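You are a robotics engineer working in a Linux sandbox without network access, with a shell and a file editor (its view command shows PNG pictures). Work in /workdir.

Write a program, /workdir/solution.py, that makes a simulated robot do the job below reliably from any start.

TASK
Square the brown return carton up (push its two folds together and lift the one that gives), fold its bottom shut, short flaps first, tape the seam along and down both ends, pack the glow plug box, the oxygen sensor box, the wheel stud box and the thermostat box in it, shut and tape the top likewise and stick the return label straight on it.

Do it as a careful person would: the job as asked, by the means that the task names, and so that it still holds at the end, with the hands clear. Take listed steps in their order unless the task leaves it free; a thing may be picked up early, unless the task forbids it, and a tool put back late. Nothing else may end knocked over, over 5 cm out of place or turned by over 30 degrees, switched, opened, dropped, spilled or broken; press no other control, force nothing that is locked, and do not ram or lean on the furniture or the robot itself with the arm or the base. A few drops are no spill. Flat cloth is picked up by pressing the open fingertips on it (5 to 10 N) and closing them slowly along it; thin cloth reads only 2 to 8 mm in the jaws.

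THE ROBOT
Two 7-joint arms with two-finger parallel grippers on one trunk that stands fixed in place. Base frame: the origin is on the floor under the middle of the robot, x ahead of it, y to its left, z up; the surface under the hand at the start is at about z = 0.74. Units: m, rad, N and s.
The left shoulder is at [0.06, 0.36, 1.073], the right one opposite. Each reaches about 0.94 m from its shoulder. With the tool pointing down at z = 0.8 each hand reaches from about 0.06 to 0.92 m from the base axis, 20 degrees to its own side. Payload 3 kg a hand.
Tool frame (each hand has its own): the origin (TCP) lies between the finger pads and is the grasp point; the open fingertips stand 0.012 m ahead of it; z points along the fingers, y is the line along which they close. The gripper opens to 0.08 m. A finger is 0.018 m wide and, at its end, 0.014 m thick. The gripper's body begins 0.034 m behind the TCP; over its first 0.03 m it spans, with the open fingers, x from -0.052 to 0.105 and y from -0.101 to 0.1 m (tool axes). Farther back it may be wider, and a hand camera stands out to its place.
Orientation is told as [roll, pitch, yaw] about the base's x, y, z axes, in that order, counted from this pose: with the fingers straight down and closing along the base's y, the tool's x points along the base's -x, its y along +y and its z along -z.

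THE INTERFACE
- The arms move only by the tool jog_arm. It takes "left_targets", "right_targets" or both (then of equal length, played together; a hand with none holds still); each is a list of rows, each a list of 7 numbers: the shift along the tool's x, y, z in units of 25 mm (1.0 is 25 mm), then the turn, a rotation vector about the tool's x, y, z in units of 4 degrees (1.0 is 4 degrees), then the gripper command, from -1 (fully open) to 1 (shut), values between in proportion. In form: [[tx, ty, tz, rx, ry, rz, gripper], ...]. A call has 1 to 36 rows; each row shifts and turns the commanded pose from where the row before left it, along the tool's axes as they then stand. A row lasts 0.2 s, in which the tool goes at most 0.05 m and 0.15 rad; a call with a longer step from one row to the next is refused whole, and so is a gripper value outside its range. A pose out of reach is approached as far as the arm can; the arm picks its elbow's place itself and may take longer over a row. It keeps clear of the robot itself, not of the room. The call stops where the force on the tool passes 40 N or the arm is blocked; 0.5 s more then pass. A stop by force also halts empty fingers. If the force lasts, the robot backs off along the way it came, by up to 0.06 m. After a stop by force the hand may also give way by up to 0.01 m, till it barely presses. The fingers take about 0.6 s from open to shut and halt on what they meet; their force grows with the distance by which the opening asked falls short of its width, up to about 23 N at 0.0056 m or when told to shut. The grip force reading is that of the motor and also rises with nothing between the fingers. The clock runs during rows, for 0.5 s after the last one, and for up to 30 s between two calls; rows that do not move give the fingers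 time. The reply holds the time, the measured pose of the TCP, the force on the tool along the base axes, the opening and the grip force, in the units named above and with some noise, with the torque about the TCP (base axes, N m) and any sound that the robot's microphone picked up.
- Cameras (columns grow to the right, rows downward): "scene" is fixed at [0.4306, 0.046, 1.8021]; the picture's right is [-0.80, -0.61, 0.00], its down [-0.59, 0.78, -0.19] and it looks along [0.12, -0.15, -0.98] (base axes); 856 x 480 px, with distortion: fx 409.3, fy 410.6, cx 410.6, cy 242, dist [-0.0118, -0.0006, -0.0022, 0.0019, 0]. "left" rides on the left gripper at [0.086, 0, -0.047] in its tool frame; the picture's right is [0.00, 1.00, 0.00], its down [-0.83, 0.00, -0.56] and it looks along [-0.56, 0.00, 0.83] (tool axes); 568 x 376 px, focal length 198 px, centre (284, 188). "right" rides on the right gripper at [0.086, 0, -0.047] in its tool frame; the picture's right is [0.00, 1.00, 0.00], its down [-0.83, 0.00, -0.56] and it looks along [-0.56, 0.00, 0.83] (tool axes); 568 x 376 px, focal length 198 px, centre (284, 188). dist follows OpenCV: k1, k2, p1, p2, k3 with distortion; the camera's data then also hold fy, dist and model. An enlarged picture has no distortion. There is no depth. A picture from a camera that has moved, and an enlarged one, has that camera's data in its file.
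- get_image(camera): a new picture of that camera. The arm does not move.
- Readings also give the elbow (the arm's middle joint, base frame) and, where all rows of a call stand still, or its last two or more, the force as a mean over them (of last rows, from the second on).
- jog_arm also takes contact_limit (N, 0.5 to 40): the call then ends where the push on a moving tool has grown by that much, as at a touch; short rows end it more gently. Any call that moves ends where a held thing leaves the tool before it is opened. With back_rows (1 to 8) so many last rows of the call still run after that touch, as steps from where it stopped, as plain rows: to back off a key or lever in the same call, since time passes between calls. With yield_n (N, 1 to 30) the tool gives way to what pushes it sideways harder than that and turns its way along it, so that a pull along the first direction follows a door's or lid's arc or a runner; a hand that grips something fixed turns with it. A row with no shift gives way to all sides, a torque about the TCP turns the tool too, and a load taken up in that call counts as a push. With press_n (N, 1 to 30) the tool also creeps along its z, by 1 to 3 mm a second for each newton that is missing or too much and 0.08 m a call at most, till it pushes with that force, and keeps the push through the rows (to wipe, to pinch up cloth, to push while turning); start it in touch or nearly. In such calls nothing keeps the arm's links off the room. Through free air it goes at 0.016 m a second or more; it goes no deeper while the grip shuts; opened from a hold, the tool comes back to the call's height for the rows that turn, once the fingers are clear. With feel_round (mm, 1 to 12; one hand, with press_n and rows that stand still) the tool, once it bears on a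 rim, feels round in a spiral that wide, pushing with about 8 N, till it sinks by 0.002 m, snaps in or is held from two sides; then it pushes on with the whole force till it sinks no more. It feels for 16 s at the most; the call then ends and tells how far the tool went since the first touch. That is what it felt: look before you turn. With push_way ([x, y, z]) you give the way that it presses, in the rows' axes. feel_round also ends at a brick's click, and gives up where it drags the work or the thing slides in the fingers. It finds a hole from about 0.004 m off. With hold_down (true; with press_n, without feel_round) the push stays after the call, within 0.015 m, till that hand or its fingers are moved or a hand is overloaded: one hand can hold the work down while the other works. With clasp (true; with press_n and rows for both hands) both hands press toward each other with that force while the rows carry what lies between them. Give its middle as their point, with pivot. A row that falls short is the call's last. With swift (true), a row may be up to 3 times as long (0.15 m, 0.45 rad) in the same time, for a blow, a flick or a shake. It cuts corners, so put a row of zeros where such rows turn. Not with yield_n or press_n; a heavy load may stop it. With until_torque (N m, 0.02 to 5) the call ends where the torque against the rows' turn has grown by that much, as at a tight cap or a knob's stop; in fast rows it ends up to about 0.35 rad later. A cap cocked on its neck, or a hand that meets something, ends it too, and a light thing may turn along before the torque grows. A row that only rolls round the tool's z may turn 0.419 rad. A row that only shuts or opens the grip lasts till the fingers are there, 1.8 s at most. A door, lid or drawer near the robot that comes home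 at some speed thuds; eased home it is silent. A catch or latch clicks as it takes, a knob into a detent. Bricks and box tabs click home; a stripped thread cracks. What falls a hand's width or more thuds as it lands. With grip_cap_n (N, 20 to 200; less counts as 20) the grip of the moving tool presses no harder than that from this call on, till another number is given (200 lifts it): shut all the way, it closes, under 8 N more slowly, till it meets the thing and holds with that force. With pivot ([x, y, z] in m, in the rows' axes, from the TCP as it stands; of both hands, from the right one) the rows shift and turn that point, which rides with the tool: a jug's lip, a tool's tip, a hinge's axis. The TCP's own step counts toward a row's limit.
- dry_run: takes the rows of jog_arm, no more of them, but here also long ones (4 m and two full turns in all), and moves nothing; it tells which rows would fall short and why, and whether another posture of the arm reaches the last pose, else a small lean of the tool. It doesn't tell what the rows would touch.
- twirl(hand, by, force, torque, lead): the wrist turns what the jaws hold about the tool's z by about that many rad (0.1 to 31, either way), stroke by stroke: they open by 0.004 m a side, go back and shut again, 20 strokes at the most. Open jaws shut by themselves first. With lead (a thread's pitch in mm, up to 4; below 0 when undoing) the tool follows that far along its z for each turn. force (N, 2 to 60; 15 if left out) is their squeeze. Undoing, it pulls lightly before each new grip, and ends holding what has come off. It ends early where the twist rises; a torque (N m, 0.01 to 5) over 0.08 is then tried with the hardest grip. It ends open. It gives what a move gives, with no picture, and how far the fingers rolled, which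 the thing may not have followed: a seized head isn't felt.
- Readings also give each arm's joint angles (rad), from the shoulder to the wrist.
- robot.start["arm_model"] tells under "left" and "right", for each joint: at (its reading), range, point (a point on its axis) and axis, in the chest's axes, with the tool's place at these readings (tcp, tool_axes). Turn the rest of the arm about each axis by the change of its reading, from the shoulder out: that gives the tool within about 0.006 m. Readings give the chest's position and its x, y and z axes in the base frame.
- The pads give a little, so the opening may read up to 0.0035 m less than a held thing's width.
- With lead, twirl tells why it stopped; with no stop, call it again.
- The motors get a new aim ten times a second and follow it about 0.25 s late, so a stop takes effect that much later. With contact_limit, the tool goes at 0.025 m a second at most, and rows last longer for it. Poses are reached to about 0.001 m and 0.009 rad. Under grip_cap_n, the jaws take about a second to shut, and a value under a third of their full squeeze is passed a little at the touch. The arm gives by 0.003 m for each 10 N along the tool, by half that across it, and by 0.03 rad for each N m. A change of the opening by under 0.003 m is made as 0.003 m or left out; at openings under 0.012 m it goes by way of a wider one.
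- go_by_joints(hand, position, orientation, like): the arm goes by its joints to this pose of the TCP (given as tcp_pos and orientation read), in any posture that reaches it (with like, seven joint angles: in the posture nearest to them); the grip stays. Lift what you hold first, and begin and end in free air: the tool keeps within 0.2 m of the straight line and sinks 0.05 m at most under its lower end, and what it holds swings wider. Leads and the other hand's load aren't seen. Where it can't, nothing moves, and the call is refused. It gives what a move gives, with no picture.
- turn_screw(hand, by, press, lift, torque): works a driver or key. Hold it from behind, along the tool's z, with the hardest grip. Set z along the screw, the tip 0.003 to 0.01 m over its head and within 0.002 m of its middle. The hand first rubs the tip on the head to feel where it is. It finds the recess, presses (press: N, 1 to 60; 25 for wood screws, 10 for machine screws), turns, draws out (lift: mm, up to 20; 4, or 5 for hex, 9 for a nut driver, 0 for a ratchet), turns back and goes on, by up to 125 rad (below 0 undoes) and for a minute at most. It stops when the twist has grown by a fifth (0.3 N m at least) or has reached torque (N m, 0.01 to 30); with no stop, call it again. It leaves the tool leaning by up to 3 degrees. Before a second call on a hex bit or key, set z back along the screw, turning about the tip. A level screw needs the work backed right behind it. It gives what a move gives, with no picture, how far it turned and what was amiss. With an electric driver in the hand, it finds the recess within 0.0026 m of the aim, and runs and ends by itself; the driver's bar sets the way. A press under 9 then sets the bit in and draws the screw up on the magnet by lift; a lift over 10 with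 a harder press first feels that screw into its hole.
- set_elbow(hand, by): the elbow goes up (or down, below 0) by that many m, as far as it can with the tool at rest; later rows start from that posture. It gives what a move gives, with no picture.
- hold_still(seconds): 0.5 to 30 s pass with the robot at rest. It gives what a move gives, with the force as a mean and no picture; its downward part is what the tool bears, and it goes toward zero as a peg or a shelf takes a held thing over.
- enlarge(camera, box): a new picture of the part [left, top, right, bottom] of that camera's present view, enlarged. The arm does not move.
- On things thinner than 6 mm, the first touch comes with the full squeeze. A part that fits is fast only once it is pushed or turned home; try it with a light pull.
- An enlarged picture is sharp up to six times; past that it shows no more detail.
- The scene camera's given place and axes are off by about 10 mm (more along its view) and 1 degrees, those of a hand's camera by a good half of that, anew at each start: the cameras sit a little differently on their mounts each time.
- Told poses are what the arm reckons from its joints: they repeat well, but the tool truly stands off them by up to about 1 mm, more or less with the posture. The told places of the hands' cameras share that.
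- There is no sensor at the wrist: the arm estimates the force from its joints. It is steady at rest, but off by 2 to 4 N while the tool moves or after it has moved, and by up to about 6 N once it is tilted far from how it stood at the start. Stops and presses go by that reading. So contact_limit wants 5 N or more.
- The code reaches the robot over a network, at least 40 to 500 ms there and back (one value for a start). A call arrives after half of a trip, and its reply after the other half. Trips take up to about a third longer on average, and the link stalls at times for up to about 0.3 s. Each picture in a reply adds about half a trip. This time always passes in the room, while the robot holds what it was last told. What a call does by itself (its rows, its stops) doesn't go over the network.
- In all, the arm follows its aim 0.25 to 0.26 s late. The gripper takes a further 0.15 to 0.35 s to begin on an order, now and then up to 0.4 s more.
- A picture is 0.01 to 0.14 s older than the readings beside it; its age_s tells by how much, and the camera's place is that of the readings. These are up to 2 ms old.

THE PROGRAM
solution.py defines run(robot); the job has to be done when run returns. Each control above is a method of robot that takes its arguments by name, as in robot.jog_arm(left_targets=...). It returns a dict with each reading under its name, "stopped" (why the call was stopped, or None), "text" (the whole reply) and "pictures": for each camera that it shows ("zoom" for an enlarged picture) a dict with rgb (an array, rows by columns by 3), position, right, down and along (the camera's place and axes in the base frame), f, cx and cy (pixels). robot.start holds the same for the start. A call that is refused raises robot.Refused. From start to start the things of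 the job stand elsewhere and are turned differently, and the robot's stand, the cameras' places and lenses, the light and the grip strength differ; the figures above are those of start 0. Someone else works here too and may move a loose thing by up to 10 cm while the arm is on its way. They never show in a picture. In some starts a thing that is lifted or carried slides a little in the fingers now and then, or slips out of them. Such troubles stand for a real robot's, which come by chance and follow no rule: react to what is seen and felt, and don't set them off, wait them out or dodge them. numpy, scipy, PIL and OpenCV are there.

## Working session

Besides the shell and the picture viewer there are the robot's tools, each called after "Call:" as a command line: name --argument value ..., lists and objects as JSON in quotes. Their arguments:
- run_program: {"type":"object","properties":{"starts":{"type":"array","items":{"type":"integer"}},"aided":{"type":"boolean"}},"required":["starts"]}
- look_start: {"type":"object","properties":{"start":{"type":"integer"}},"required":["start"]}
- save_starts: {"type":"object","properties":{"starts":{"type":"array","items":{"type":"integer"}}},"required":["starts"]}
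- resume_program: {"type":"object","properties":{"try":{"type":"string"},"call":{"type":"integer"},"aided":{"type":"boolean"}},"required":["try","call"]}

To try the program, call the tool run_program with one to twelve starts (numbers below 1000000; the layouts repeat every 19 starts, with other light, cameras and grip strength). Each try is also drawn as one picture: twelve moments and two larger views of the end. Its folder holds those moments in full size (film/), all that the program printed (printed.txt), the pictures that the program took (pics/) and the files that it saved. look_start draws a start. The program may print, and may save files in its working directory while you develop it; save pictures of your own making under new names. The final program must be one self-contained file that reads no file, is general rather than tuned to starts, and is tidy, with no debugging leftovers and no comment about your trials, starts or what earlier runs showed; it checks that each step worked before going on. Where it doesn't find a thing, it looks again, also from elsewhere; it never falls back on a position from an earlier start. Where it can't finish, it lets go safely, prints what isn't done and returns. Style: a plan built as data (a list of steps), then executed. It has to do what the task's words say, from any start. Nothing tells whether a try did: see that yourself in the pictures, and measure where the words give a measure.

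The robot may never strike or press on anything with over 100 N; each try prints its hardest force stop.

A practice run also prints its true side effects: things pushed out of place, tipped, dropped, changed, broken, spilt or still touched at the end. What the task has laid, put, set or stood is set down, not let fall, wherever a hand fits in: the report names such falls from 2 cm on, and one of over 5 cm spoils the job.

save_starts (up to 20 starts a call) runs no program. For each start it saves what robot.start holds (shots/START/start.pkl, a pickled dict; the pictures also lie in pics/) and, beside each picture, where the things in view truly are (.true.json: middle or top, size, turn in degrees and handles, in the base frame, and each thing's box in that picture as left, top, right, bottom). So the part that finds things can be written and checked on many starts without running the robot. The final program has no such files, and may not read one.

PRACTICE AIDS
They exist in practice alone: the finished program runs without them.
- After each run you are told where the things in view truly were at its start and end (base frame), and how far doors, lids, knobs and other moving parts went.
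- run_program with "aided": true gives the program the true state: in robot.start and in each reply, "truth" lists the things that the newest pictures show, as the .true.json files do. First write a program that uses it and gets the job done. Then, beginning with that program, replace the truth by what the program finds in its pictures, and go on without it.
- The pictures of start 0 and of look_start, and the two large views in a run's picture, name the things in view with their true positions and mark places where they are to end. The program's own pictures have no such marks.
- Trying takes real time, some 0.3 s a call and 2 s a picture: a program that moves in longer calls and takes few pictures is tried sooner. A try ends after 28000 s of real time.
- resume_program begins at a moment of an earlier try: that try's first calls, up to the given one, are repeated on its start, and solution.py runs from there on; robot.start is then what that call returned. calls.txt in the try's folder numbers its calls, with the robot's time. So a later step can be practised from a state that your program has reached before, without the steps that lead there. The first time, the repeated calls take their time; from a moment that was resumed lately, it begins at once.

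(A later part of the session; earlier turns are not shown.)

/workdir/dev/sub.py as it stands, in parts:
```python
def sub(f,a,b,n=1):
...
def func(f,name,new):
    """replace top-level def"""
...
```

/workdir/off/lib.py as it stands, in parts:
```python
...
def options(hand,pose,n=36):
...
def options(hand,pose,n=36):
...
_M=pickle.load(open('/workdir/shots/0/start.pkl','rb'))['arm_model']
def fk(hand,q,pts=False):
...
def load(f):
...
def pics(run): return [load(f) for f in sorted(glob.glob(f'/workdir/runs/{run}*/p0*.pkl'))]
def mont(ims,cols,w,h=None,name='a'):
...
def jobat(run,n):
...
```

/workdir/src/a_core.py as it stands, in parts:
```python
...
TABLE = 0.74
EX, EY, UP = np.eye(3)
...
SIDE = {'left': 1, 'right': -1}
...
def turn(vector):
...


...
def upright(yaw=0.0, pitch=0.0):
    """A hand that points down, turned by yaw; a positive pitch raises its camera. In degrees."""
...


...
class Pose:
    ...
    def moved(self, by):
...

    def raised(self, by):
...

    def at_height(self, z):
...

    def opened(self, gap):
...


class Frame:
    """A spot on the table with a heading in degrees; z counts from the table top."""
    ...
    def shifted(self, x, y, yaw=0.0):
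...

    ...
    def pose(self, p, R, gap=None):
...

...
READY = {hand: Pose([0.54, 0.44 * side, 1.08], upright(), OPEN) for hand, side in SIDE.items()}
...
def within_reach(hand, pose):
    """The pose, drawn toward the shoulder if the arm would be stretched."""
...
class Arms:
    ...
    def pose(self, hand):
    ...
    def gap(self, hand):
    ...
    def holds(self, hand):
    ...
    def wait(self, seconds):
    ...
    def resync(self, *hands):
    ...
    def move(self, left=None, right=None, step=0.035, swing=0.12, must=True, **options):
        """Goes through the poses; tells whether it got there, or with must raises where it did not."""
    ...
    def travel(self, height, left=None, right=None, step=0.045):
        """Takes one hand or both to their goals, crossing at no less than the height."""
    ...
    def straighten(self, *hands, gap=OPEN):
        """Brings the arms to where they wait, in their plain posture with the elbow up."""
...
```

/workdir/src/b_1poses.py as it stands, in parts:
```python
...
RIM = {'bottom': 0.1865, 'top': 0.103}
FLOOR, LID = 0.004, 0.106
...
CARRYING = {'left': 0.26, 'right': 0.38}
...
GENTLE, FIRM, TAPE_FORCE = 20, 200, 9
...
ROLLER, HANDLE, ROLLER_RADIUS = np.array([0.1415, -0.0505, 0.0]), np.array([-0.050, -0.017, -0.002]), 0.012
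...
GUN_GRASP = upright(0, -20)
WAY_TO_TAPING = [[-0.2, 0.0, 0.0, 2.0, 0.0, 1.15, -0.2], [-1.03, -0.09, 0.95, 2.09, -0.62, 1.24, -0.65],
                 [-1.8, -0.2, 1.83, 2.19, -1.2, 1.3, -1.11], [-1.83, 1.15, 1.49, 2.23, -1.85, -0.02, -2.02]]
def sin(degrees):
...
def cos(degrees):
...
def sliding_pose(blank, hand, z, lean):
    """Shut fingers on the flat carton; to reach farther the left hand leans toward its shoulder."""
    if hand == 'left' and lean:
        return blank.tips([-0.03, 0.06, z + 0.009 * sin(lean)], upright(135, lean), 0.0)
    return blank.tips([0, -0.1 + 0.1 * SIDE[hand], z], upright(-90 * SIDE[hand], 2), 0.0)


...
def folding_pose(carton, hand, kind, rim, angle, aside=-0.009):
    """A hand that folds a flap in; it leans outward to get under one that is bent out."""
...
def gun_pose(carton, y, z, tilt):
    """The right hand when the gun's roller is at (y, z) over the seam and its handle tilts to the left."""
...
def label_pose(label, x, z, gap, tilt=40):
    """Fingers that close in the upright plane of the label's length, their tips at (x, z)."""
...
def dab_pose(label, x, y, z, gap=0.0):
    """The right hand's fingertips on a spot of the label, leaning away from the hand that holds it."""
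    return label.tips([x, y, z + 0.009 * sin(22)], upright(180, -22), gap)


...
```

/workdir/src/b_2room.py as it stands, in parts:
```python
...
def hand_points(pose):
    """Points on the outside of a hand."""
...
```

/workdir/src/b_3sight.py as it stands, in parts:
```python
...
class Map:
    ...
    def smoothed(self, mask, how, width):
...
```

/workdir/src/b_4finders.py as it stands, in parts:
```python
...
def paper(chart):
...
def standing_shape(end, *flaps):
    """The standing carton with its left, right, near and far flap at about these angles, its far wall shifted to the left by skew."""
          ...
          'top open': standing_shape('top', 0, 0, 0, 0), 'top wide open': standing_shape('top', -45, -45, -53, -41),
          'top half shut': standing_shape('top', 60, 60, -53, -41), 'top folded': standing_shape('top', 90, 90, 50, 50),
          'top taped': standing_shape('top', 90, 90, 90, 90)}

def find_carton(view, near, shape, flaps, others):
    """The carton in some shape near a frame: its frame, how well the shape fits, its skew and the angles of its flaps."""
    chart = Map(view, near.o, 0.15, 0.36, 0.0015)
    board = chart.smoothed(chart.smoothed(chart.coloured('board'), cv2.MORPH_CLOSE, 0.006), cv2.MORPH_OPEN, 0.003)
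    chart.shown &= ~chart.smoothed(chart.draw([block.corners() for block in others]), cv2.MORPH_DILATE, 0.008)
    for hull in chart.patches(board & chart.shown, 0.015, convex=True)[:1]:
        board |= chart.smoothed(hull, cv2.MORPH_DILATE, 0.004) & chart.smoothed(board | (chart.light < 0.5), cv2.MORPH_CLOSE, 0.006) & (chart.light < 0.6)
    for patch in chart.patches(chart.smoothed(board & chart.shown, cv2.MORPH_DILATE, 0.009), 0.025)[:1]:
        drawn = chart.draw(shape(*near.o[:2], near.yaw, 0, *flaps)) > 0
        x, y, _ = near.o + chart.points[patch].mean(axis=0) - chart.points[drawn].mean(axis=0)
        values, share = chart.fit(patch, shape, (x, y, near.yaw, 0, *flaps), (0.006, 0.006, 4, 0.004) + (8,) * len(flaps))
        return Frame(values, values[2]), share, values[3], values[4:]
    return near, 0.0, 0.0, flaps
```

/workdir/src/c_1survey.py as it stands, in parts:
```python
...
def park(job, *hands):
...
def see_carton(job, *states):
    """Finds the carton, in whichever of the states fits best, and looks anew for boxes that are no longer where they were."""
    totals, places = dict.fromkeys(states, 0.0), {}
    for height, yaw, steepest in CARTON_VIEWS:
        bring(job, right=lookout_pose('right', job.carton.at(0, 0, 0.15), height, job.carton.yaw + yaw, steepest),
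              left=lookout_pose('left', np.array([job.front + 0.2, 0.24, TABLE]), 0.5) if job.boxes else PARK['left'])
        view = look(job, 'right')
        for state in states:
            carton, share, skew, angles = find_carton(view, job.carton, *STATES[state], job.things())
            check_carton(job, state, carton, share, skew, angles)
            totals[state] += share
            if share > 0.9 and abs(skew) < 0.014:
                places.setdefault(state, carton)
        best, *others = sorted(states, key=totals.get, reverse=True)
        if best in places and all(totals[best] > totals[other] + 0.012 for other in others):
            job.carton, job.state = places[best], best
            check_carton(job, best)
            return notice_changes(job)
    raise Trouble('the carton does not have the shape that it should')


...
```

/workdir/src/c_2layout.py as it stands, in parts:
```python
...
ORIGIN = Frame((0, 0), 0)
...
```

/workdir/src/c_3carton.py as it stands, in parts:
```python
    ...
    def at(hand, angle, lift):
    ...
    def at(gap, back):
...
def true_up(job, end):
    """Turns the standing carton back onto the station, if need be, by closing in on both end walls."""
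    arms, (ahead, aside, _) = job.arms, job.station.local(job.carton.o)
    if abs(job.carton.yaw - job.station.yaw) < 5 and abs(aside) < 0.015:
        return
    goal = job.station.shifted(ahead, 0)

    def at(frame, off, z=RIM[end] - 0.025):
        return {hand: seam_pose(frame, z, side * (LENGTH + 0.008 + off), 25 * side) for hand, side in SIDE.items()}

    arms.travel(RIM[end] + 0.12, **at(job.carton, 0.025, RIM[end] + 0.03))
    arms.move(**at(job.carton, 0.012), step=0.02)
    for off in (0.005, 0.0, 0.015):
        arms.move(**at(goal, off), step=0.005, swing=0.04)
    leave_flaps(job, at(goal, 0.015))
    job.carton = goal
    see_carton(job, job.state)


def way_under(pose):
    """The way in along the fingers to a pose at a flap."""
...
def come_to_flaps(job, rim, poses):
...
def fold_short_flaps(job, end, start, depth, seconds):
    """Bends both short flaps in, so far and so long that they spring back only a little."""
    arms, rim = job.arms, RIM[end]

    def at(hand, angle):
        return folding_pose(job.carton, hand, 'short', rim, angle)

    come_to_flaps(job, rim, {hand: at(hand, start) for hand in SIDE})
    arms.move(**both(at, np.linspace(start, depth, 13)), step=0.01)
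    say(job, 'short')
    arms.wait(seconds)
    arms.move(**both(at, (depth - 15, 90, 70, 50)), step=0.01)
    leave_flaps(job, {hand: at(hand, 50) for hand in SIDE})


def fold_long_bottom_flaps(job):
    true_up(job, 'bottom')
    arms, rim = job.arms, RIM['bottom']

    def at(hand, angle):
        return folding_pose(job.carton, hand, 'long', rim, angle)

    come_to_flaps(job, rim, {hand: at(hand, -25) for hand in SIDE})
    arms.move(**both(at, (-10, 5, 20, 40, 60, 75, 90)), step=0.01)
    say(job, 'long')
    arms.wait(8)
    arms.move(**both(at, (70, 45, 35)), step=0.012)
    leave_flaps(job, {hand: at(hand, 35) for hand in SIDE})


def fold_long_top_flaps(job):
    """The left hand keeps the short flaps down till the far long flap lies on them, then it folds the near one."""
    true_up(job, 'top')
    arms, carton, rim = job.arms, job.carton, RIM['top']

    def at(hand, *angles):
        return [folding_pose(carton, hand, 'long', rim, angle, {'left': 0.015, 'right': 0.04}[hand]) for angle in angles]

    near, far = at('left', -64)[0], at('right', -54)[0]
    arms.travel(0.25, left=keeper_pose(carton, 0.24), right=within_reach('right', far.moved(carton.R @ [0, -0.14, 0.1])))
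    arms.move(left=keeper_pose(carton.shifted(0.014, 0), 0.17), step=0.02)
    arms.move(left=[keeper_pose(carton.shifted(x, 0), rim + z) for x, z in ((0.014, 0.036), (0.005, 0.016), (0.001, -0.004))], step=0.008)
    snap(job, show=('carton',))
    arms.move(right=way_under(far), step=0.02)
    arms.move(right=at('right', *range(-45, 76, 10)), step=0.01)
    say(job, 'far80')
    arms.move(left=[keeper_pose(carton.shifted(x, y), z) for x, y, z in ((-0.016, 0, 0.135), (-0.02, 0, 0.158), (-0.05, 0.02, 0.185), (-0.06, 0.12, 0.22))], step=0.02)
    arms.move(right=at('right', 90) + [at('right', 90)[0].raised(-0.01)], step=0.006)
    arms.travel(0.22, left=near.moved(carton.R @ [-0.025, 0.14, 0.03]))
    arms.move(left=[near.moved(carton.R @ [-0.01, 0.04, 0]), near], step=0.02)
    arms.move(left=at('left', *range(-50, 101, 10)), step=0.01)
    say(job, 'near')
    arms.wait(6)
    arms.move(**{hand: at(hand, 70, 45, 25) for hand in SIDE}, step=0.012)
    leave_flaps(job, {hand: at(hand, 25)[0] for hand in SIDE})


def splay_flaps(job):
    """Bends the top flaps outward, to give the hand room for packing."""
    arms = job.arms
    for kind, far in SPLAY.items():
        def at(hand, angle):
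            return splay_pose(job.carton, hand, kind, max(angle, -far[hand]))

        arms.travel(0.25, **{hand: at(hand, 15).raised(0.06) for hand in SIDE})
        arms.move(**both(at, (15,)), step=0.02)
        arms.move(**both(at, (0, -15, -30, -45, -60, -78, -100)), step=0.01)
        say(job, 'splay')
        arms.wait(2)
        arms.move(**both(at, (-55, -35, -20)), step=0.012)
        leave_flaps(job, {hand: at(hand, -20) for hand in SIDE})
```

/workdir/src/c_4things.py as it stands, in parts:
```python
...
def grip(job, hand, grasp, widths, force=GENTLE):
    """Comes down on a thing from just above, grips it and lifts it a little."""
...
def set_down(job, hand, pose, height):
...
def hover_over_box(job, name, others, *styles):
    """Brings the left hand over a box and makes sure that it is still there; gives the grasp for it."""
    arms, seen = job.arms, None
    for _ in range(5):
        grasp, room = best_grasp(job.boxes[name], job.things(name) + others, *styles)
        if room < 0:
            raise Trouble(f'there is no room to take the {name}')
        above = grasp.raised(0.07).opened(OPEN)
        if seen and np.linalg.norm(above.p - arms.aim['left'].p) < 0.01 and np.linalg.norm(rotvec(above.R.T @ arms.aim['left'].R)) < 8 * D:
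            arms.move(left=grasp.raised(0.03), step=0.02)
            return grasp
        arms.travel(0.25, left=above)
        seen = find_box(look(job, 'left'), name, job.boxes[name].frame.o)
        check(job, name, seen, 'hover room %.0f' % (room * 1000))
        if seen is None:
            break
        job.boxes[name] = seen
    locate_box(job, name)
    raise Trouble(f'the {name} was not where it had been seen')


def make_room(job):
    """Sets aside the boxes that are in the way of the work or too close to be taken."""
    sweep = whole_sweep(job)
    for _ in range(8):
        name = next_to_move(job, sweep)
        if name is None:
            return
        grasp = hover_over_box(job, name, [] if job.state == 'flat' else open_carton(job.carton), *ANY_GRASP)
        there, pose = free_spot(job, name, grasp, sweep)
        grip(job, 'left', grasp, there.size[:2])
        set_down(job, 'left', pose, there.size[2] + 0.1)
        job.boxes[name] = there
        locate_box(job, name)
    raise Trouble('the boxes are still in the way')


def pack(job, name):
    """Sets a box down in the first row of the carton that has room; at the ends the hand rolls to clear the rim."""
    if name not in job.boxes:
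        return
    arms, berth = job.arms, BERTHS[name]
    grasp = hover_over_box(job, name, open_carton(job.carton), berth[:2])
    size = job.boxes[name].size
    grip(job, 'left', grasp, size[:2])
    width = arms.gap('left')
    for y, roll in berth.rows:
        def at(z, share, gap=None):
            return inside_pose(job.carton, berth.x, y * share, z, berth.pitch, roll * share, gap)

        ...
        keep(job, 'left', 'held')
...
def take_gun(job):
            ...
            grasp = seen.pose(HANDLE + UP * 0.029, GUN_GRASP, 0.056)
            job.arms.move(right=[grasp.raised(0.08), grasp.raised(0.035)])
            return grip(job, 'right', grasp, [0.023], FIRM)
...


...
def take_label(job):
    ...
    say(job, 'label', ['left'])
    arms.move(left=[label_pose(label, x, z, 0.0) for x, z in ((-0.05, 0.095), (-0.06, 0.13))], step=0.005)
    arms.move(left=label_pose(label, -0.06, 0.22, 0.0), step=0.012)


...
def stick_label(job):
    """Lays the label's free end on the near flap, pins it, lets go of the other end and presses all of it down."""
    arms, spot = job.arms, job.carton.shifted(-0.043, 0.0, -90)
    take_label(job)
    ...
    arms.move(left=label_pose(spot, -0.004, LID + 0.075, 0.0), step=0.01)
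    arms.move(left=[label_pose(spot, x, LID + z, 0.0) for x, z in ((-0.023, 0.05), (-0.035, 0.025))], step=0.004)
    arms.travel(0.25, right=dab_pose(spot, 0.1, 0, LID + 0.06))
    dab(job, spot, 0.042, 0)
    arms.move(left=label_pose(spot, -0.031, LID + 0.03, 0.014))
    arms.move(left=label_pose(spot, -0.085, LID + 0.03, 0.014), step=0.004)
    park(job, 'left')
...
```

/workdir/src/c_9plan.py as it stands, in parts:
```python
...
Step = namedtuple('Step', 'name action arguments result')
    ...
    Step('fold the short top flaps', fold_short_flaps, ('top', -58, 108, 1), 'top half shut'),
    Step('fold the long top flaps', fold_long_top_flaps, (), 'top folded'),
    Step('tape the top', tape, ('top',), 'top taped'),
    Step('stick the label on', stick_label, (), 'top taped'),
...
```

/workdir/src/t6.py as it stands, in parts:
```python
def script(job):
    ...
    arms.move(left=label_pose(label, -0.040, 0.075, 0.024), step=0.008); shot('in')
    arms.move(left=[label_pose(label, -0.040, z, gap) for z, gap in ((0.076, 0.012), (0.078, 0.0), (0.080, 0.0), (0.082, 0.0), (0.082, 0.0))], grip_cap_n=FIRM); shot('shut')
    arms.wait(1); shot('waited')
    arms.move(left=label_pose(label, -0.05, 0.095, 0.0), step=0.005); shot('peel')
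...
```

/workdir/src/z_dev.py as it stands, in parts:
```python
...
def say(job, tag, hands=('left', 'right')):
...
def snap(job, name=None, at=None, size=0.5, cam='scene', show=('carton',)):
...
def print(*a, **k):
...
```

Call:
run_program --starts '[9,17]' --aided true

```text
start 9: the program ran to its end; ended at 62 s after 45 calls; force stops 0; side effects: pr label is still touched; picture: runs/097_start9/film.png
truly, at the start (base frame, m): brown return carton middle [0.6, -0.115, 0.742], turned -90.0 degrees; glow plug box middle [0.446, 0.271, 0.754], turned -112.0 degrees; brown return carton inside top [0.555, -0.115, 0.828], turned -90.0 degrees; oxygen sensor box middle [0.683, 0.274, 0.762], turned 120.0 degrees; wheel stud box middle [0.542, 0.318, 0.76], turned -87.0 degrees; thermostat box middle [0.564, 0.074, 0.765], turned -117.0 degrees; return label middle [0.705, 0.145, 0.815], turned -90.0 degrees; brown return carton left bottom flap middle [0.51, -0.08, 0.749], turned to 0.0 degrees (shut 90.0, open 0.0); brown return carton front bottom flap middle [0.506, -0.115, 0.742], turned to 0.0 degrees (shut 90.0, open 0.0); brown return carton left wall middle [0.6, -0.08, 0.749], turned to 2.0 degrees (shut 90.0, open 0.0); brown return carton back bottom flap middle [0.506, -0.285, 0.752], turned to 0.0 degrees (shut 90.0, open 0.0); brown return carton back wall middle [0.6, -0.285, 0.752], turned to 178.0 degrees (shut 90.0, open 0.0); brown return carton left top flap middle [0.69, -0.08, 0.749], turned to 0.0 degrees (shut 90.0, open 0.0); brown return carton front top flap middle [0.694, -0.115, 0.742], turned to 0.0 degrees (shut 90.0, open 0.0); brown return carton back top flap middle [0.694, -0.285, 0.752], turned to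 0.0 degrees (shut 90.0, open 0.0); label feeder middle [0.731, 0.145, 0.777], turned -90.0 degrees
truly, at the end (base frame, m): brown return carton middle [0.6, -0.115, 0.742], turned -90.0 degrees; glow plug box middle [0.446, 0.271, 0.754], turned -112.0 degrees; brown return carton inside top [0.555, -0.115, 0.828], turned -90.0 degrees; oxygen sensor box middle [0.683, 0.274, 0.762], turned 120.0 degrees; wheel stud box middle [0.542, 0.318, 0.76], turned -87.0 degrees; thermostat box middle [0.564, 0.074, 0.765], turned -117.0 degrees; return label middle [0.67, 0.145, 0.927], turned -90.0 degrees; label feeder middle [0.731, 0.145, 0.777], turned -90.0 degrees; brown return carton left wall middle [0.6, -0.08, 0.749], turned to 2.0 degrees (shut 90.0, open 0.0); brown return carton left top flap middle [0.69, -0.08, 0.749], turned to 0.0 degrees (shut 90.0, open 0.0); brown return carton left bottom flap middle [0.51, -0.08, 0.749], turned to 0.0 degrees (shut 90.0, open 0.0); brown return carton front top flap middle [0.694, -0.115, 0.742], turned to 0.0 degrees (shut 90.0, open 0.0); brown return carton front bottom flap middle [0.506, -0.115, 0.742], turned to 0.0 degrees (shut 90.0, open 0.0); water pump box middle [1.01, 0.32, 0.805], turned -85.0 degrees
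truly, parts that move: brown return carton left bottom flap turns from 90 (shut) to 0 (open) degrees: 0 at the start, 0 to 0 on the way, 0 at the end; brown return carton front bottom flap turns from 90 (shut) to 0 (open) degrees: 0 at the start, 0 to 0 on the way, 0 at the end; brown return carton left wall turns from 90 (shut) to 0 (open) degrees: 2 at the start, 2 to 2 on the way, 2 at the end; brown return carton back bottom flap turns from 90 (shut) to 0 (open) degrees: 0 at the start, 0 to 0 on the way, 0 at the end; brown return carton back wall turns from 90 (shut) to 0 (open) degrees: 178 at the start, 178 to 178 on the way, 178 at the end; brown return carton left top flap turns from 90 (shut) to 0 (open) degrees: 0 at the start, 0 to 0 on the way, 0 at the end; brown return carton front top flap turns from 90 (shut) to 0 (open) degrees: 0 at the start, 0 to 0 on the way, 0 at the end; brown return carton back top flap turns from 90 (shut) to 0 (open) degrees: 0 at the start, 0 to 0 on the way, 0 at the end

start 17: the program ran to its end; ended at 50 s after 45 calls; force stops 0; side effects: pr label is still touched; picture: runs/097_start17/film.png
truly, at the start (base frame, m): brown return carton middle [0.579, -0.255, 0.742], turned -66.0 degrees; glow plug box middle [0.691, 0.201, 0.754], turned 16.0 degrees; brown return carton inside top [0.538, -0.273, 0.828], turned -66.0 degrees; oxygen sensor box middle [0.645, -0.014, 0.762], turned 30.0 degrees; wheel stud box middle [0.556, 0.102, 0.76], turned -56.0 degrees; thermostat box middle [0.699, 0.107, 0.765], turned 90.0 degrees; return label middle [0.823, 0.013, 0.815], turned -105.0 degrees; brown return carton back wall middle [0.649, -0.409, 0.752], turned to 178.0 degrees (shut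 90.0, open 0.0); brown return carton left wall middle [0.564, -0.223, 0.749], turned to 2.0 degrees (shut 90.0, open 0.0); brown return carton back top flap middle [0.734, -0.371, 0.752], turned to 0.0 degrees (shut 90.0, open 0.0); brown return carton front top flap middle [0.664, -0.216, 0.742], turned to 0.0 degrees (shut 90.0, open 0.0); brown return carton back bottom flap middle [0.563, -0.448, 0.752], turned to 0.0 degrees (shut 90.0, open 0.0); brown return carton front bottom flap middle [0.493, -0.293, 0.742], turned to 0.0 degrees (shut 90.0, open 0.0); brown return carton left top flap middle [0.646, -0.186, 0.749], turned to 0.0 degrees (shut 90.0, open 0.0); brown return carton left bottom flap middle [0.482, -0.26, 0.749], turned to 0.0 degrees (shut 90.0, open 0.0); red tape gun middle [0.718, -0.598, 0.769], turned 0.0 degrees
truly, at the end (base frame, m): brown return carton middle [0.579, -0.255, 0.742], turned -66.0 degrees; glow plug box middle [0.691, 0.201, 0.754], turned 16.0 degrees; brown return carton inside top [0.538, -0.273, 0.828], turned -66.0 degrees; oxygen sensor box middle [0.645, -0.014, 0.762], turned 30.0 degrees; wheel stud box middle [0.556, 0.102, 0.76], turned -56.0 degrees; thermostat box middle [0.699, 0.107, 0.765], turned 90.0 degrees; return label middle [0.792, 0.021, 0.924], turned -105.0 degrees; label feeder middle [0.849, 0.006, 0.777], turned -105.0 degrees; brown return carton left top flap middle [0.646, -0.186, 0.749], turned to 0.0 degrees (shut 90.0, open 0.0); brown return carton front top flap middle [0.664, -0.216, 0.742], turned to 0.0 degrees (shut 90.0, open 0.0); brown return carton left wall middle [0.564, -0.223, 0.749], turned to 2.0 degrees (shut 90.0, open 0.0); water pump box middle [1.06, 0.22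, 0.805], turned -85.0 degrees; brown return carton back bottom flap middle [0.563, -0.448, 0.752], turned to 0.0 degrees (shut 90.0, open 0.0); brown return carton right bottom flap middle [0.581, -0.479, 0.745], turned to -0.0 degrees (shut 90.0, open 0.0)
truly, parts that move: brown return carton back wall turns from 90 (shut) to 0 (open) degrees: 178 at the start, 178 to 178 on the way, 178 at the end; brown return carton left wall turns from 90 (shut) to 0 (open) degrees: 2 at the start, 2 to 2 on the way, 2 at the end; brown return carton back top flap turns from 90 (shut) to 0 (open) degrees: 0 at the start, 0 to 0 on the way, 0 at the end; brown return carton front top flap turns from 90 (shut) to 0 (open) degrees: 0 at the start, 0 to 0 on the way, 0 at the end; brown return carton back bottom flap turns from 90 (shut) to 0 (open) degrees: 0 at the start, 0 to 0 on the way, 0 at the end; brown return carton front bottom flap turns from 90 (shut) to 0 (open) degrees: 0 at the start, 0 to 0 on the way, 0 at the end; brown return carton left top flap turns from 90 (shut) to 0 (open) degrees: 0 at the start, 0 to 0 on the way, 0 at the end; brown return carton left bottom flap turns from 90 (shut) to 0 (open) degrees: 0 at the start, 0 to 0 on the way, 0 at the end
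```

```bash
cd /workdir; dev/LL; cat > off/g5.py <<'E'
exec(open('/workdir/off/lib.py').read())
ims=[]
for r in sys.argv[1:]: ims+=[np.rot90(d['pic']['rgb'],1) for d in pics(r) if d['tag']=='label']
mont(ims,7,270,360)
E
python3 off/g5.py 097_start9 097_start17
```

```text
##### 097_start17
== 0 check the cameras @ 1 t=1.1
left 394 right 384 #32 t=36 before | l e=[1,1,0] F=[0,2,2] g=23.8/0
    [ 1.  1. 75.] 0 [27.  1. 37.]
#34 t=38 in | l e=[0,0,0] F=[-1,0,3] g=23.8/0
    [ 1.  1. 75.] 0 [27.  1. 37.]
#36 t=40 shut | l e=[2,0,9] F=[-2,4,14] g=0.3
    [ 6.  1. 87.] 0 [28.  1. 37.]
#38 t=42 waited | l e=[2,0,9] F=[-2,4,14] g=0.3
    [ 6.  1. 87.] 0 [28.  1. 37.]
#40 t=44 peel | l e=[1,0,1] F=[2,-1,0] g=0.3
    [-5.  0. 89.] 4 [28.  1. 37.]
#42 t=47 peel2 | l e=[0,0,0] F=[-1,1,0] g=0.3
    [-20.   1. 106.] 33 [28.  1. 37.]
#44 t=50 up | l e=[0,0,0] F=[0,2,2] g=0.3
    [-31.   0. 184.] 51 [28.  1. 37.]
END 45 t=50
##### 097_start9
== 0 check the cameras @ 1 t=1.2
left 234 right 201 #32 t=44 before | l e=[-1,0,0] F=[-1,1,2] g=23.8/0
    [-1.  1. 75.] 0 [25.  1. 37.]
#34 t=46 in | l e=[0,0,0] F=[-2,0,1] g=23.8/0
    [-1.  1. 75.] 0 [25.  1. 37.]
#36 t=49 shut | l e=[4,0,6] F=[3,0,11] g=0.4
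    [ 3.  1. 87.] 0 [25.  1. 37.]
#38 t=52 waited | l e=[4,0,6] F=[4,0,10] g=0.4
    [ 3.  1. 87.] 0 [25.  1. 37.]
#40 t=54 peel | l e=[0,0,-1] F=[0,2,0] g=0.2
    [-10.   1.  90.] 7 [25.  1. 37.]
#42 t=58 peel2 | l e=[0,1,0] F=[-1,2,1] g=0.2
    [-26.   1. 108.] 35 [25.  1. 37.]
#44 t=61 up | l e=[-1,0,0] F=[-2,0,-1] g=0.2
    [-36.   1. 187.] 51 [25.  1. 37.]
END 45 t=61
```

View /workdir/view/a.png

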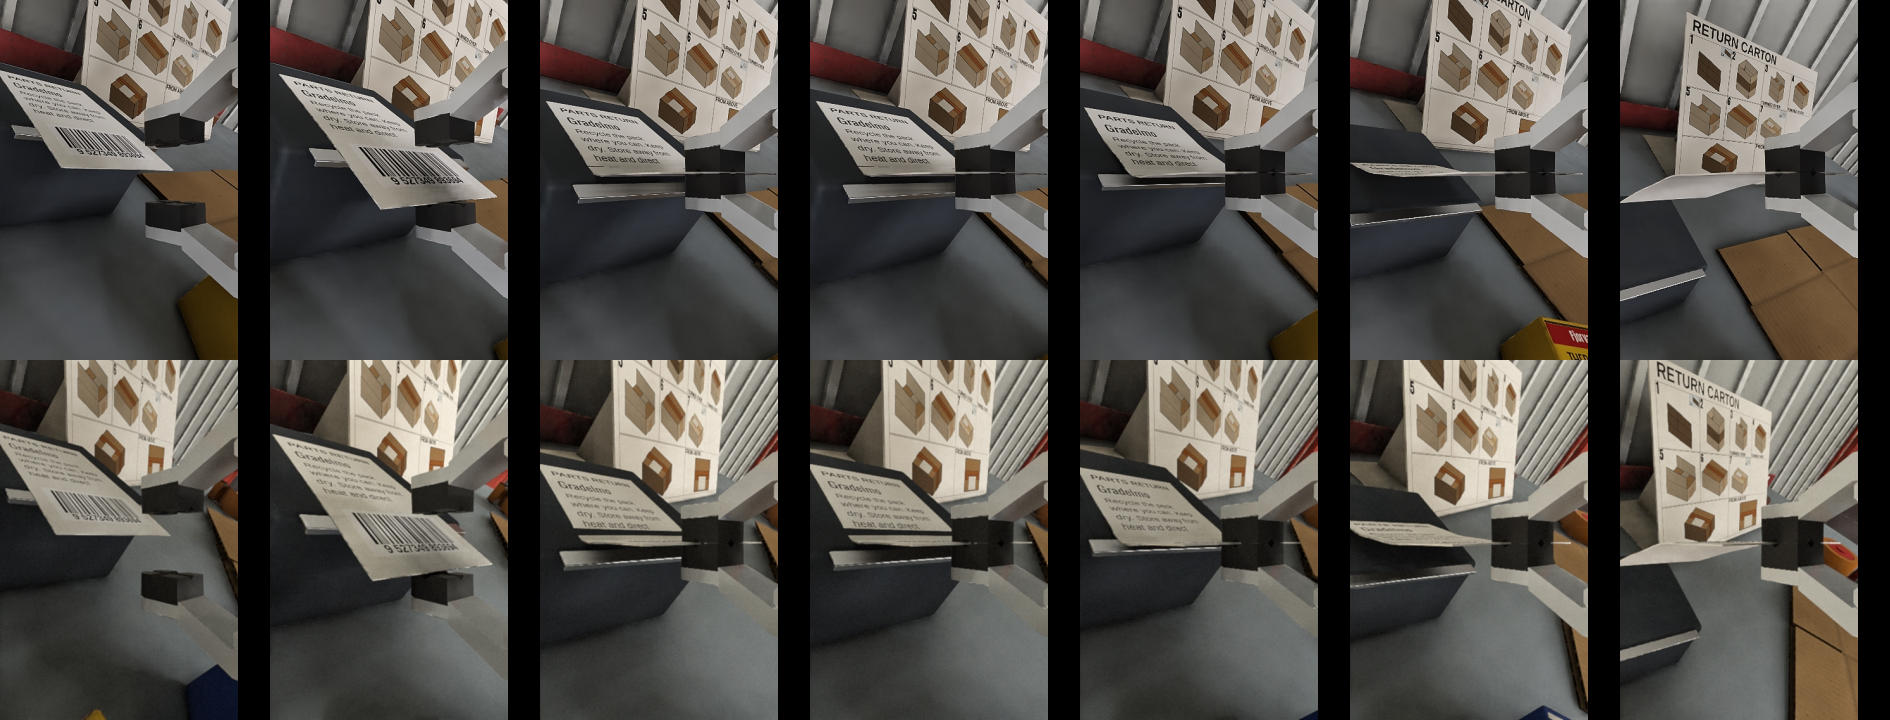

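```bash
cd /workdir; sed -n '62,78p' runs/095_start158/calls.txt | tr '\n' ';'; python3 - <<'E'
exec(open('/workdir/off/lib.py').read())
d=load('/workdir/runs/095_start158/p0071.pkl')
for k in d:
    if k.startswith(('left','right')): print(k,d[k])
j=jobat('095_start158',60); print(j.blank.o,j.blank.yaw,j.blank_goal.o)
for h in SIDE: print(sliding_pose(j.blank,h,0.018,0).p, fk(h,d[h+'_joint angles'],True)[1][[4,6]])
for t,x,z in ((40,-0.035,0.025),(50,-0.031,0.03)):
    A=hand_points(label_pose(ORIGIN,x,LID+z,0.0,t)); B=hand_points(dab_pose(ORIGIN,0.042,0,LID)); print(t,np.linalg.norm(A[:,None]-B[None],axis=2).min())
mont([load('/workdir/runs/095_start158/p0072.pkl')['pic']['rgb']],1,850,480)
E
```

```text
62 55.7 s dry_run;63 60.0 s jog_arm;64 60.1 s get_image;65 60.3 s enlarge;66 60.5 s dry_run;67 65.1 s jog_arm;68 67.0 s jog_arm;69 67.8 s jog_arm;70 68.5 s jog_arm;71 68.6 s get_image;72 68.7 s enlarge;73 69.5 s jog_arm;74 71.3 s jog_arm;75 71.3 s dry_run;76 72.1 s jog_arm;77 75.2 s go_by_joints;78 77.1 s jog_arm;left_tcp_pos [0.4026, -0.1925, 0.7683]
left_orientation [-0.002, 0.033, -1.499]
left_wrist_force [-0.9, -1.0, -0.6]
left_ft_torque [0.21, 0.01, -0.1]
left_finger_gap 0.0
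left_gripper_force 13.5
left_joint angles [0.85, 0.778, 0.178, 1.754, -0.227, 0.66, -0.337]
left_elbow [0.234, 0.1401, 1.2411]
right_tcp_pos [0.4155, -0.3915, 0.7675]
right_orientation [0.0, 0.035, 1.637]
right_wrist_force [-0.2, -0.3, -1.2]
right_ft_torque [0.07, 0.0, -0.09]
right_finger_gap 0.0
right_gripper_force 21.1
right_joint angles [0.216, 0.295, -0.19, 2.8, 0.356, 0.054, -1.958]
right_elbow [0.229, -0.339, 1.3522]
left joints allow a turn about the tool's z of [3.665, -2.793]
right joints allow a turn about the tool's z of [0.0, -2.793]
[ 0.4  -0.19  0.74] 3.8615956009958223 [ 0.41 -0.16  0.74]
[ 0.4  -0.19  0.77] [[ 0.37 -0.12  0.98]
 [ 0.4  -0.2   0.87]]
[ 0.42 -0.39  0.77] [[ 0.33 -0.36  0.97]
 [ 0.42 -0.39  0.87]]
40 0.037181555684392985
50 0.020207885686241794
```

View /workdir/view/a.png

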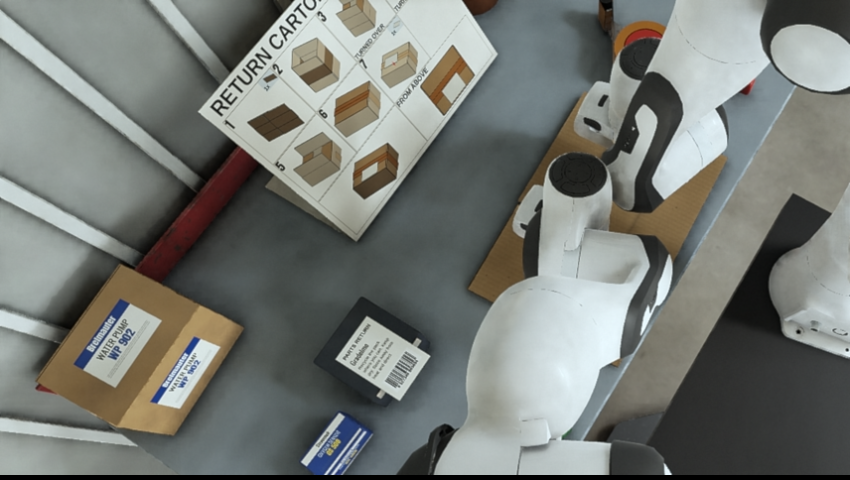

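```bash
cd /workdir
python3 - <<'E'
exec(open('/workdir/dev/sub.py').read())
sub('c_1survey.py',"        for state in states:\n","        for state in totals:\n")
sub('c_1survey.py',"sorted(states, key=totals.get","sorted(totals, key=totals.get")
sub('b_1poses.py',"[0, -0.1 + 0.1 * SIDE[hand], z]","[0, -0.095 + 0.12 * SIDE[hand], z]")
func('b_1poses.py','keeper_pose','''
def keeper_pose(carton, z, roll=0):
    """The left hand with its body across both short top flaps at that height, and its shut fingers between them."""
    return carton.pose([-0.056, 0, z - 0.034], turn(EX * -roll * D) @ upright(0, -3), 0.0)
''')
sub('b_1poses.py',"z + 0.009 * sin(22)], upright(180, -22)","z + 0.009 * sin(27)], upright(180, -27)")
sub('b_4finders.py',"""'top half shut': standing_shape('top', 60, 60, -53, -41), 'top folded': standing_shape('top', 90, 90, 50, 50),
          'top taped'""","""'top half shut': standing_shape('top', 60, 60, -53, -41), 'one flap left': standing_shape('top', 90, 90, -53, 45),
          'top folded': standing_shape('top', 90, 90, 50, 50), 'top taped'""")
sub('b_4finders.py',"""& (chart.light < 0.6)
""","""& (chart.light < 0.6)
        chart.shown &= ~(hull & chart.smoothed(chart.smoothed(paper(chart), cv2.MORPH_CLOSE, 0.02), cv2.MORPH_DILATE, 0.004))
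""")
func('c_3carton.py','fold_long_top_flaps','''
def top_flap_poses(carton, hand, *angles):
    return [folding_pose(carton, hand, 'long', RIM['top'], angle, {'left': 0.015, 'right': 0.04}[hand]) for angle in angles]


def fold_far_top_flap(job):
    """The left hand keeps the short flaps down till the far long flap lies on them."""
    true_up(job, 'top')
    arms, carton, rim = job.arms, job.carton, RIM['top']
    under, = top_flap_poses(carton, 'right', -54)
    arms.straighten(*SIDE)
    arms.travel(0.25, left=keeper_pose(carton, 0.24), right=within_reach('right', under.moved(carton.R @ [0, -0.14, 0.1])))
    arms.move(left=keeper_pose(carton.shifted(0.014, 0), 0.17), step=0.02)
    arms.move(left=[keeper_pose(carton.shifted(x, 0), rim + z) for x, z in ((0.014, 0.036), (0.005, 0.016), (0.001, -0.004))], step=0.008)
    snap(job, show=('carton',))
    arms.move(right=way_under(under), step=0.02)
    arms.move(right=top_flap_poses(carton, 'right', *range(-45, 76, 10)), step=0.01)
    say(job, 'far80')
    way_out = (-0.016, 0.005, 0.135, 8), (-0.02, 0.02, 0.162, 15), (-0.05, 0.05, 0.195, 15), (-0.06, 0.14, 0.23, 10)
    arms.move(left=[keeper_pose(carton.shifted(x, y), z, roll) for x, y, z, roll in way_out], step=0.02)
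    arms.move(right=top_flap_poses(carton, 'right', 90), step=0.006)
    arms.wait(3)
    arms.move(right=top_flap_poses(carton, 'right', 70, 45, 25), step=0.012)
    leave_flaps(job, 'right')


def fold_near_top_flap(job):
    """The right hand presses the far flap shut, and with it the short ones, while the left folds the near one."""
    arms, carton = job.arms, job.carton
    (under,), (far, *shutting) = top_flap_poses(carton, 'left', -64), top_flap_poses(carton, 'right', 25, 45, 70, 90)
    come_to_flaps(job, RIM['top'], {'right': far})
    arms.move(right=shutting + [shutting[-1].raised(-0.01)], step=0.008)
    arms.travel(0.22, left=under.moved(carton.R @ [-0.025, 0.14, 0.03]))
    arms.move(left=[under.moved(carton.R @ [-0.01, 0.04, 0]), under], step=0.02)
    arms.move(left=top_flap_poses(carton, 'left', *range(-50, 101, 10)), step=0.01)
    say(job, 'near')
    arms.wait(6)
    arms.move(**{hand: top_flap_poses(carton, hand, 70, 45, 25) for hand in SIDE}, step=0.012)
    leave_flaps(job)
''')
func('c_3carton.py','leave_flaps','''
def leave_flaps(job, *hands):
    job.arms.move(**{hand: within_reach(hand, job.arms.aim[hand].moved(job.carton.R @ [0, 0.06 * SIDE[hand], 0.09])) for hand in hands or SIDE})
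''')
for a in ("leave_flaps(job, at(goal, 0.015))","leave_flaps(job, {hand: at(hand, 50) for hand in SIDE})","leave_flaps(job, {hand: at(hand, 35) for hand in SIDE})","leave_flaps(job, {hand: at(hand, -20) for hand in SIDE})"): sub('c_3carton.py',a,"leave_flaps(job)")
sub('c_9plan.py',"""    Step('fold the long top flaps', fold_long_top_flaps, (), 'top folded'),
""","""    Step('fold the far top flap', fold_far_top_flap, (), 'one flap left'),
    Step('fold the near top flap', fold_near_top_flap, (), 'top folded'),
""")
func('c_9plan.py','let_go','''
def way_out(hand, pose):
    """Up from the work; a hand that lies flat first draws back along its fingers."""
    back = pose.moved(pose.R[:, 2] * (-0.05 if pose.R[2, 2] > -cos(40) else 0.0))
    return [back, within_reach(hand, back.at_height(max(back.p[2] - TABLE, 0.33)))]


def let_go(job):
    """Backs the hands out of the work, puts back what they still hold and parks them."""
    arms = job.arms
    arms.resync()
    carrying = [hand for hand in job.taken_from if arms.holds(hand)]
    arms.move(**{hand: arms.aim[hand].opened(arms.gap(hand) + 0.025 if arms.holds(hand) and hand not in carrying else None) for hand in SIDE}, must=False)
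    ways = {hand: way_out(hand, arms.aim[hand]) for hand in SIDE}
    if not arms.move(**ways, step=0.02, must=False):
        for hand in ('left', 'right', 'left'):
            arms.move(**{hand: ways[hand][-1].moved(EY * 0.04 * SIDE[hand])}, step=0.02, must=False)
    for hand in SIDE:
        if hand in carrying:
            set_down(job, hand, job.taken_from[hand], CARRYING[hand])
        arms.straighten(hand)
        park(job, hand)
    job.taken_from.pop('left', None)
''')
sub('c_4things.py',"            arms.move(left=grasp.raised(0.03), step=0.02)\n","")
sub('c_4things.py',"grip(job, 'left', grasp, there.size[:2])","grip(job, 'left', grasp, there.size)")
sub('c_4things.py',"grip(job, 'left', grasp, size[:2])","grip(job, 'left', grasp, size)")
sub('c_4things.py',"grasp.raised(0.035)])","grasp.raised(0.05)])")
sub('c_4things.py',"""    arms.move(left=[label_pose(label, -0.040, z, gap) for z, gap in ((0.076, 0.012), (0.078, 0.0), (0.080, 0.0), (0.082, 0.0), (0.082, 0.0))], grip_cap_n=FIRM)
""","""    arms.move(left=label_pose(label, -0.038, 0.091, 0.024), step=0.005)
    arms.move(left=label_pose(label, -0.038, 0.091, 0.0), grip_cap_n=FIRM)
""")
sub('c_4things.py',"((-0.05, 0.095), (-0.06, 0.13))","((-0.048, 0.1), (-0.06, 0.13))")
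sub('c_4things.py',"job.carton.shifted(-0.043, 0.0, -90)","job.carton.shifted(-0.043, 0.006, -90)")
sub('c_4things.py',"label_pose(spot, x, LID + z, 0.0) for x, z in ((-0.023, 0.05), (-0.035, 0.025))]","label_pose(spot, x, LID + z, 0.0, tilt) for x, z, tilt in ((-0.022, 0.05, 43), (-0.031, 0.03, 46))]")
sub('c_4things.py',"label_pose(spot, -0.031, LID + 0.03, 0.014)","label_pose(spot, -0.027, LID + 0.035, 0.014, 46)")
sub('c_4things.py',"label_pose(spot, -0.085, LID + 0.03, 0.014)","label_pose(spot, -0.085, LID + 0.033, 0.014, 46)")
E
grep -h "set down | r" runs/095_*/log.txt | sed 's/|.*@@/@@/'; grep -h "grip | r" runs/095_start14*/log.txt | sed 's/|.*@@/@@/'; python3 - <<'E'
exec(open('/workdir/off/lib.py').read())
for q in WAY_TO_TAPING: po,P=fk('right',q,True); print(po.p,po.R[:,2],P[3])
E
```

```text
#262 t=460 set down @@ [1.6, -1.0, -2.2, 2.1, -1.5, 0.5, 0.3]
#554 t=1014 set down @@ [-1.8, 1.4, 1.2, 2.1, -1.7, 0.8, 0.3]
#308 t=522 set down @@ [-1.1, 1.1, 0.8, 1.8, -1.1, 0.5, 0.1]
#283 t=461 set down @@ [-1.6, 1.4, 1.2, 2.1, -1.6, 0.8, -0.2]
#261 t=462 set down @@ [-1.3, 1.5, 1.2, 1.5, -1.3, 0.9, -0.4]
#246 t=424 set down @@ [1.8, -1.1, -2.2, 2.0, -1.7, 0.6, 0.9]
#240 t=400 set down @@ [1.6, -1.0, -2.2, 2.2, -1.7, 0.5, 0.8]
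#278 t=520 set down @@ [1.8, -1.1, -2.3, 1.7, -0.9, 0.6, -0.7]
#241 t=440 set down @@ [-1.6, 1.4, 1.2, 1.8, -1.6, 0.8, 0.1]
#523 t=1003 set down @@ [-1.6, 1.4, 1.2, 1.8, -1.6, 0.8, 0.1]
#276 t=529 set down @@ [1.9, -1.1, -2.3, 1.8, -1.2, 0.5, 0.1]
#267 t=415 set down @@ [-2.2, 1.3, 1.1, 2.5, -1.8, 0.7, 0.2]
#188 t=325 grip @@ [-0.8, 0.6, 0.3, 2.2, 0.5, 0.0, -1.2]
#478 t=877 grip @@ [-0.8, 0.6, 0.3, 2.2, 0.5, 0.0, -1.1]
#236 t=387 grip @@ [-0.5, 0.8, 0.2, 1.8, 0.2, 0.2, -0.8]
#166 t=277 grip @@ [-0.7, 0.6, 0.4, 2.3, 0.5, -0.1, -1.1]
#231 t=368 grip @@ [-0.8, 0.6, 0.3, 2.3, 0.8, 0.1, -1.5]
#299 t=477 grip @@ [-0.5, 0.8, -0.1, 1.7, 0.7, 0.7, -2.0]
#206 t=331 grip @@ [-0.7, 0.6, 0.3, 2.2, 0.5, 0.2, -1.5]
#187 t=327 grip @@ [-0.6, 0.9, 0.2, 1.6, 0.3, 0.5, -1.2]
#171 t=287 grip @@ [-0.3, 0.7, 0.0, 2.1, 0.1, -0.0, -0.2]
[ 0.6  -0.47  1.1 ] [-0.01  0.   -1.  ] [ 0.14 -0.38  1.39]
[ 0.57 -0.5   1.11] [-0.11 -0.6  -0.79] [ 0.13 -0.34  1.39]
[ 0.59 -0.5   1.1 ] [ 0.03 -0.97 -0.26] [ 0.16 -0.3   1.38]
[ 0.63 -0.49  1.11] [ 0.9   0.33 -0.29] [ 0.06 -0.66  1.2 ]
```

```bash
cd /workdir; python3 - <<'E'
exec(open('/workdir/off/lib.py').read())
print(options('right',READY['right'],24))
g=Frame((0.62,-0.58),5).pose(HANDLE+UP*0.029,GUN_GRASP)
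print(options('right',g,24))
print(options('right',gun_pose(Frame((0.58,-0.2),7),-0.186,0.15,-45),24))
print(np.array(_M['right']['range']).T)
E
```

```text
[[ 1.35  1.13 -1.93  2.17  1.01  1.59 -0.91  0.2  -0.11  1.24  0.6 ]
 [ 1.58  0.66 -1.93  2.22  0.65  1.26 -0.66  0.14 -0.19  1.34  0.82]
 [ 1.93  0.35 -2.17  2.25  0.32  1.11 -0.41  0.1  -0.28  1.39  0.69]
 [-2.25  0.35  2.16  2.25 -0.32  1.12  0.09  0.07 -0.45  1.39  0.61]
 [-1.91  0.67  1.93  2.22 -0.65  1.27  0.34  0.08 -0.55  1.34  0.82]
 [-1.67  1.14  1.93  2.17 -1.02  1.6   0.59  0.11 -0.64  1.23  0.59]]
[[-0.89  0.87  0.53  1.69  2.67 -0.41 -3.4   0.27 -0.56  1.22  0.17]
 [-0.98  0.9   0.68  1.73  2.38 -0.45 -3.15  0.26 -0.57  1.22  0.13]
 [-1.09  0.98  0.86  1.79  2.06 -0.52 -2.9   0.25 -0.59  1.2   0.06]
 [ 0.68  1.13 -1.1   2.15  1.84  0.95 -1.66  0.34 -0.23  1.17  0.6 ]
 [-1.77  1.39  1.17  2.14 -1.76  0.8   0.34  0.07 -0.69  1.1   0.34]
 [-0.38  0.81 -0.31  1.78 -2.11 -0.51  1.58  0.31 -0.49  1.23  0.07]
 [-0.53  0.8  -0.1   1.72 -2.42 -0.44  1.83  0.3  -0.51  1.23  0.14]
 [-0.19  0.6  -0.16  2.15  1.3   0.23 -1.66  0.3  -0.42  1.29  0.81]
 [-0.58  0.6   0.22  2.21  0.91  0.05 -1.41  0.27 -0.48  1.29  0.63]
 [-0.72  0.61  0.33  2.26  0.59 -0.   -1.16  0.26 -0.5   1.29  0.58]
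 [-0.81  0.62  0.36  2.29  0.28 -0.02 -0.91  0.25 -0.52  1.28  0.56]
 [-0.87  0.63  0.37  2.29 -0.02 -0.03 -0.66  0.24 -0.53  1.28  0.55]
 [-0.92  0.65  0.38  2.28 -0.32 -0.02 -0.41  0.24 -0.54  1.28  0.56]
 [-1.    0.68  0.4   2.25 -0.63  0.   -0.16  0.23 -0.56  1.27  0.58]
 [-1.11  0.72  0.49  2.21 -0.95  0.07  0.09  0.21 -0.58  1.26  0.65]
 [-1.42  0.9   0.79  2.14 -1.39  0.3   0.34  0.16 -0.63  1.22  0.83]]
[[-1.83  1.4   1.26  2.2  -1.79 -0.1  -2.16  0.06 -0.69  1.1   0.33]
 [-1.79  1.34  1.25  2.14 -1.99 -0.16 -1.91  0.07 -0.68  1.12  0.39]
 [-1.77  1.33  1.26  2.08 -2.21 -0.18 -1.66  0.07 -0.68  1.12  0.4 ]
 [-1.76  1.33  1.29  2.03 -2.43 -0.19 -1.41  0.08 -0.68  1.13  0.39]
 [-1.75  1.33  1.33  1.99 -2.66 -0.2  -1.16  0.08 -0.68  1.13  0.2 ]
 [-1.76  1.36  1.52  1.98  2.69 -0.2  -0.16  0.08 -0.68  1.14  0.17]
 [-1.76  1.36  1.56  2.02  2.46 -0.19  0.09  0.08 -0.68  1.14  0.37]
 [-1.77  1.36  1.6   2.07  2.24 -0.18  0.34  0.08 -0.68  1.14  0.37]
 [-1.79  1.34  1.62  2.13  2.01 -0.17  0.59  0.07 -0.68  1.15  0.39]
 [-1.8   1.29  1.62  2.19  1.81 -0.12  0.83  0.07 -0.67  1.17  0.44]
 [-1.82  0.98  1.53  2.26  1.75  0.15  1.08  0.07 -0.64  1.25  0.73]
 [-1.55  0.3   1.1   2.32  1.92  0.74  1.33  0.14 -0.49  1.36  0.72]
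 [ 0.73  0.42 -1.28  2.38  2.16  1.26  1.58  0.22 -0.32  1.35  0.5 ]
 [ 0.9   0.91 -1.49  2.43  2.41  1.61  1.83  0.28 -0.21  1.26  0.25]
 [-1.85  1.3   1.35  2.47 -0.42 -0.23 -3.4   0.05 -0.68  1.14  0.25]
 [-1.83  1.28  1.3   2.43 -0.69 -0.23 -3.15  0.06 -0.68  1.14  0.35]
 [-1.81  1.26  1.25  2.39 -0.95 -0.24 -2.9   0.06 -0.68  1.15  0.34]
 [-1.79  1.23  1.21  2.33 -1.19 -0.27 -2.65  0.07 -0.68  1.15  0.31]
 [-1.73  1.14  1.14  2.26 -1.38 -0.35 -2.4   0.09 -0.67  1.17  0.23]
 [-1.79  1.58  1.72  2.26  1.39 -0.38  1.08  0.07 -0.69  1.08  0.15]
 [-1.82  1.46  1.67  2.32  1.22 -0.27  1.33  0.06 -0.68  1.12  0.27]
 [-1.83  1.42  1.64  2.38  0.98 -0.25  1.58  0.06 -0.68  1.13  0.31]
 [-1.85  1.4   1.6   2.43  0.73 -0.24  1.83  0.05 -0.68  1.13  0.25]]
[[-2.86 -1.73 -2.86  0.1  -2.86 -0.58 -3.65]
 [ 2.86  1.73  2.86  3.04  2.86  3.12  2.08]]
```

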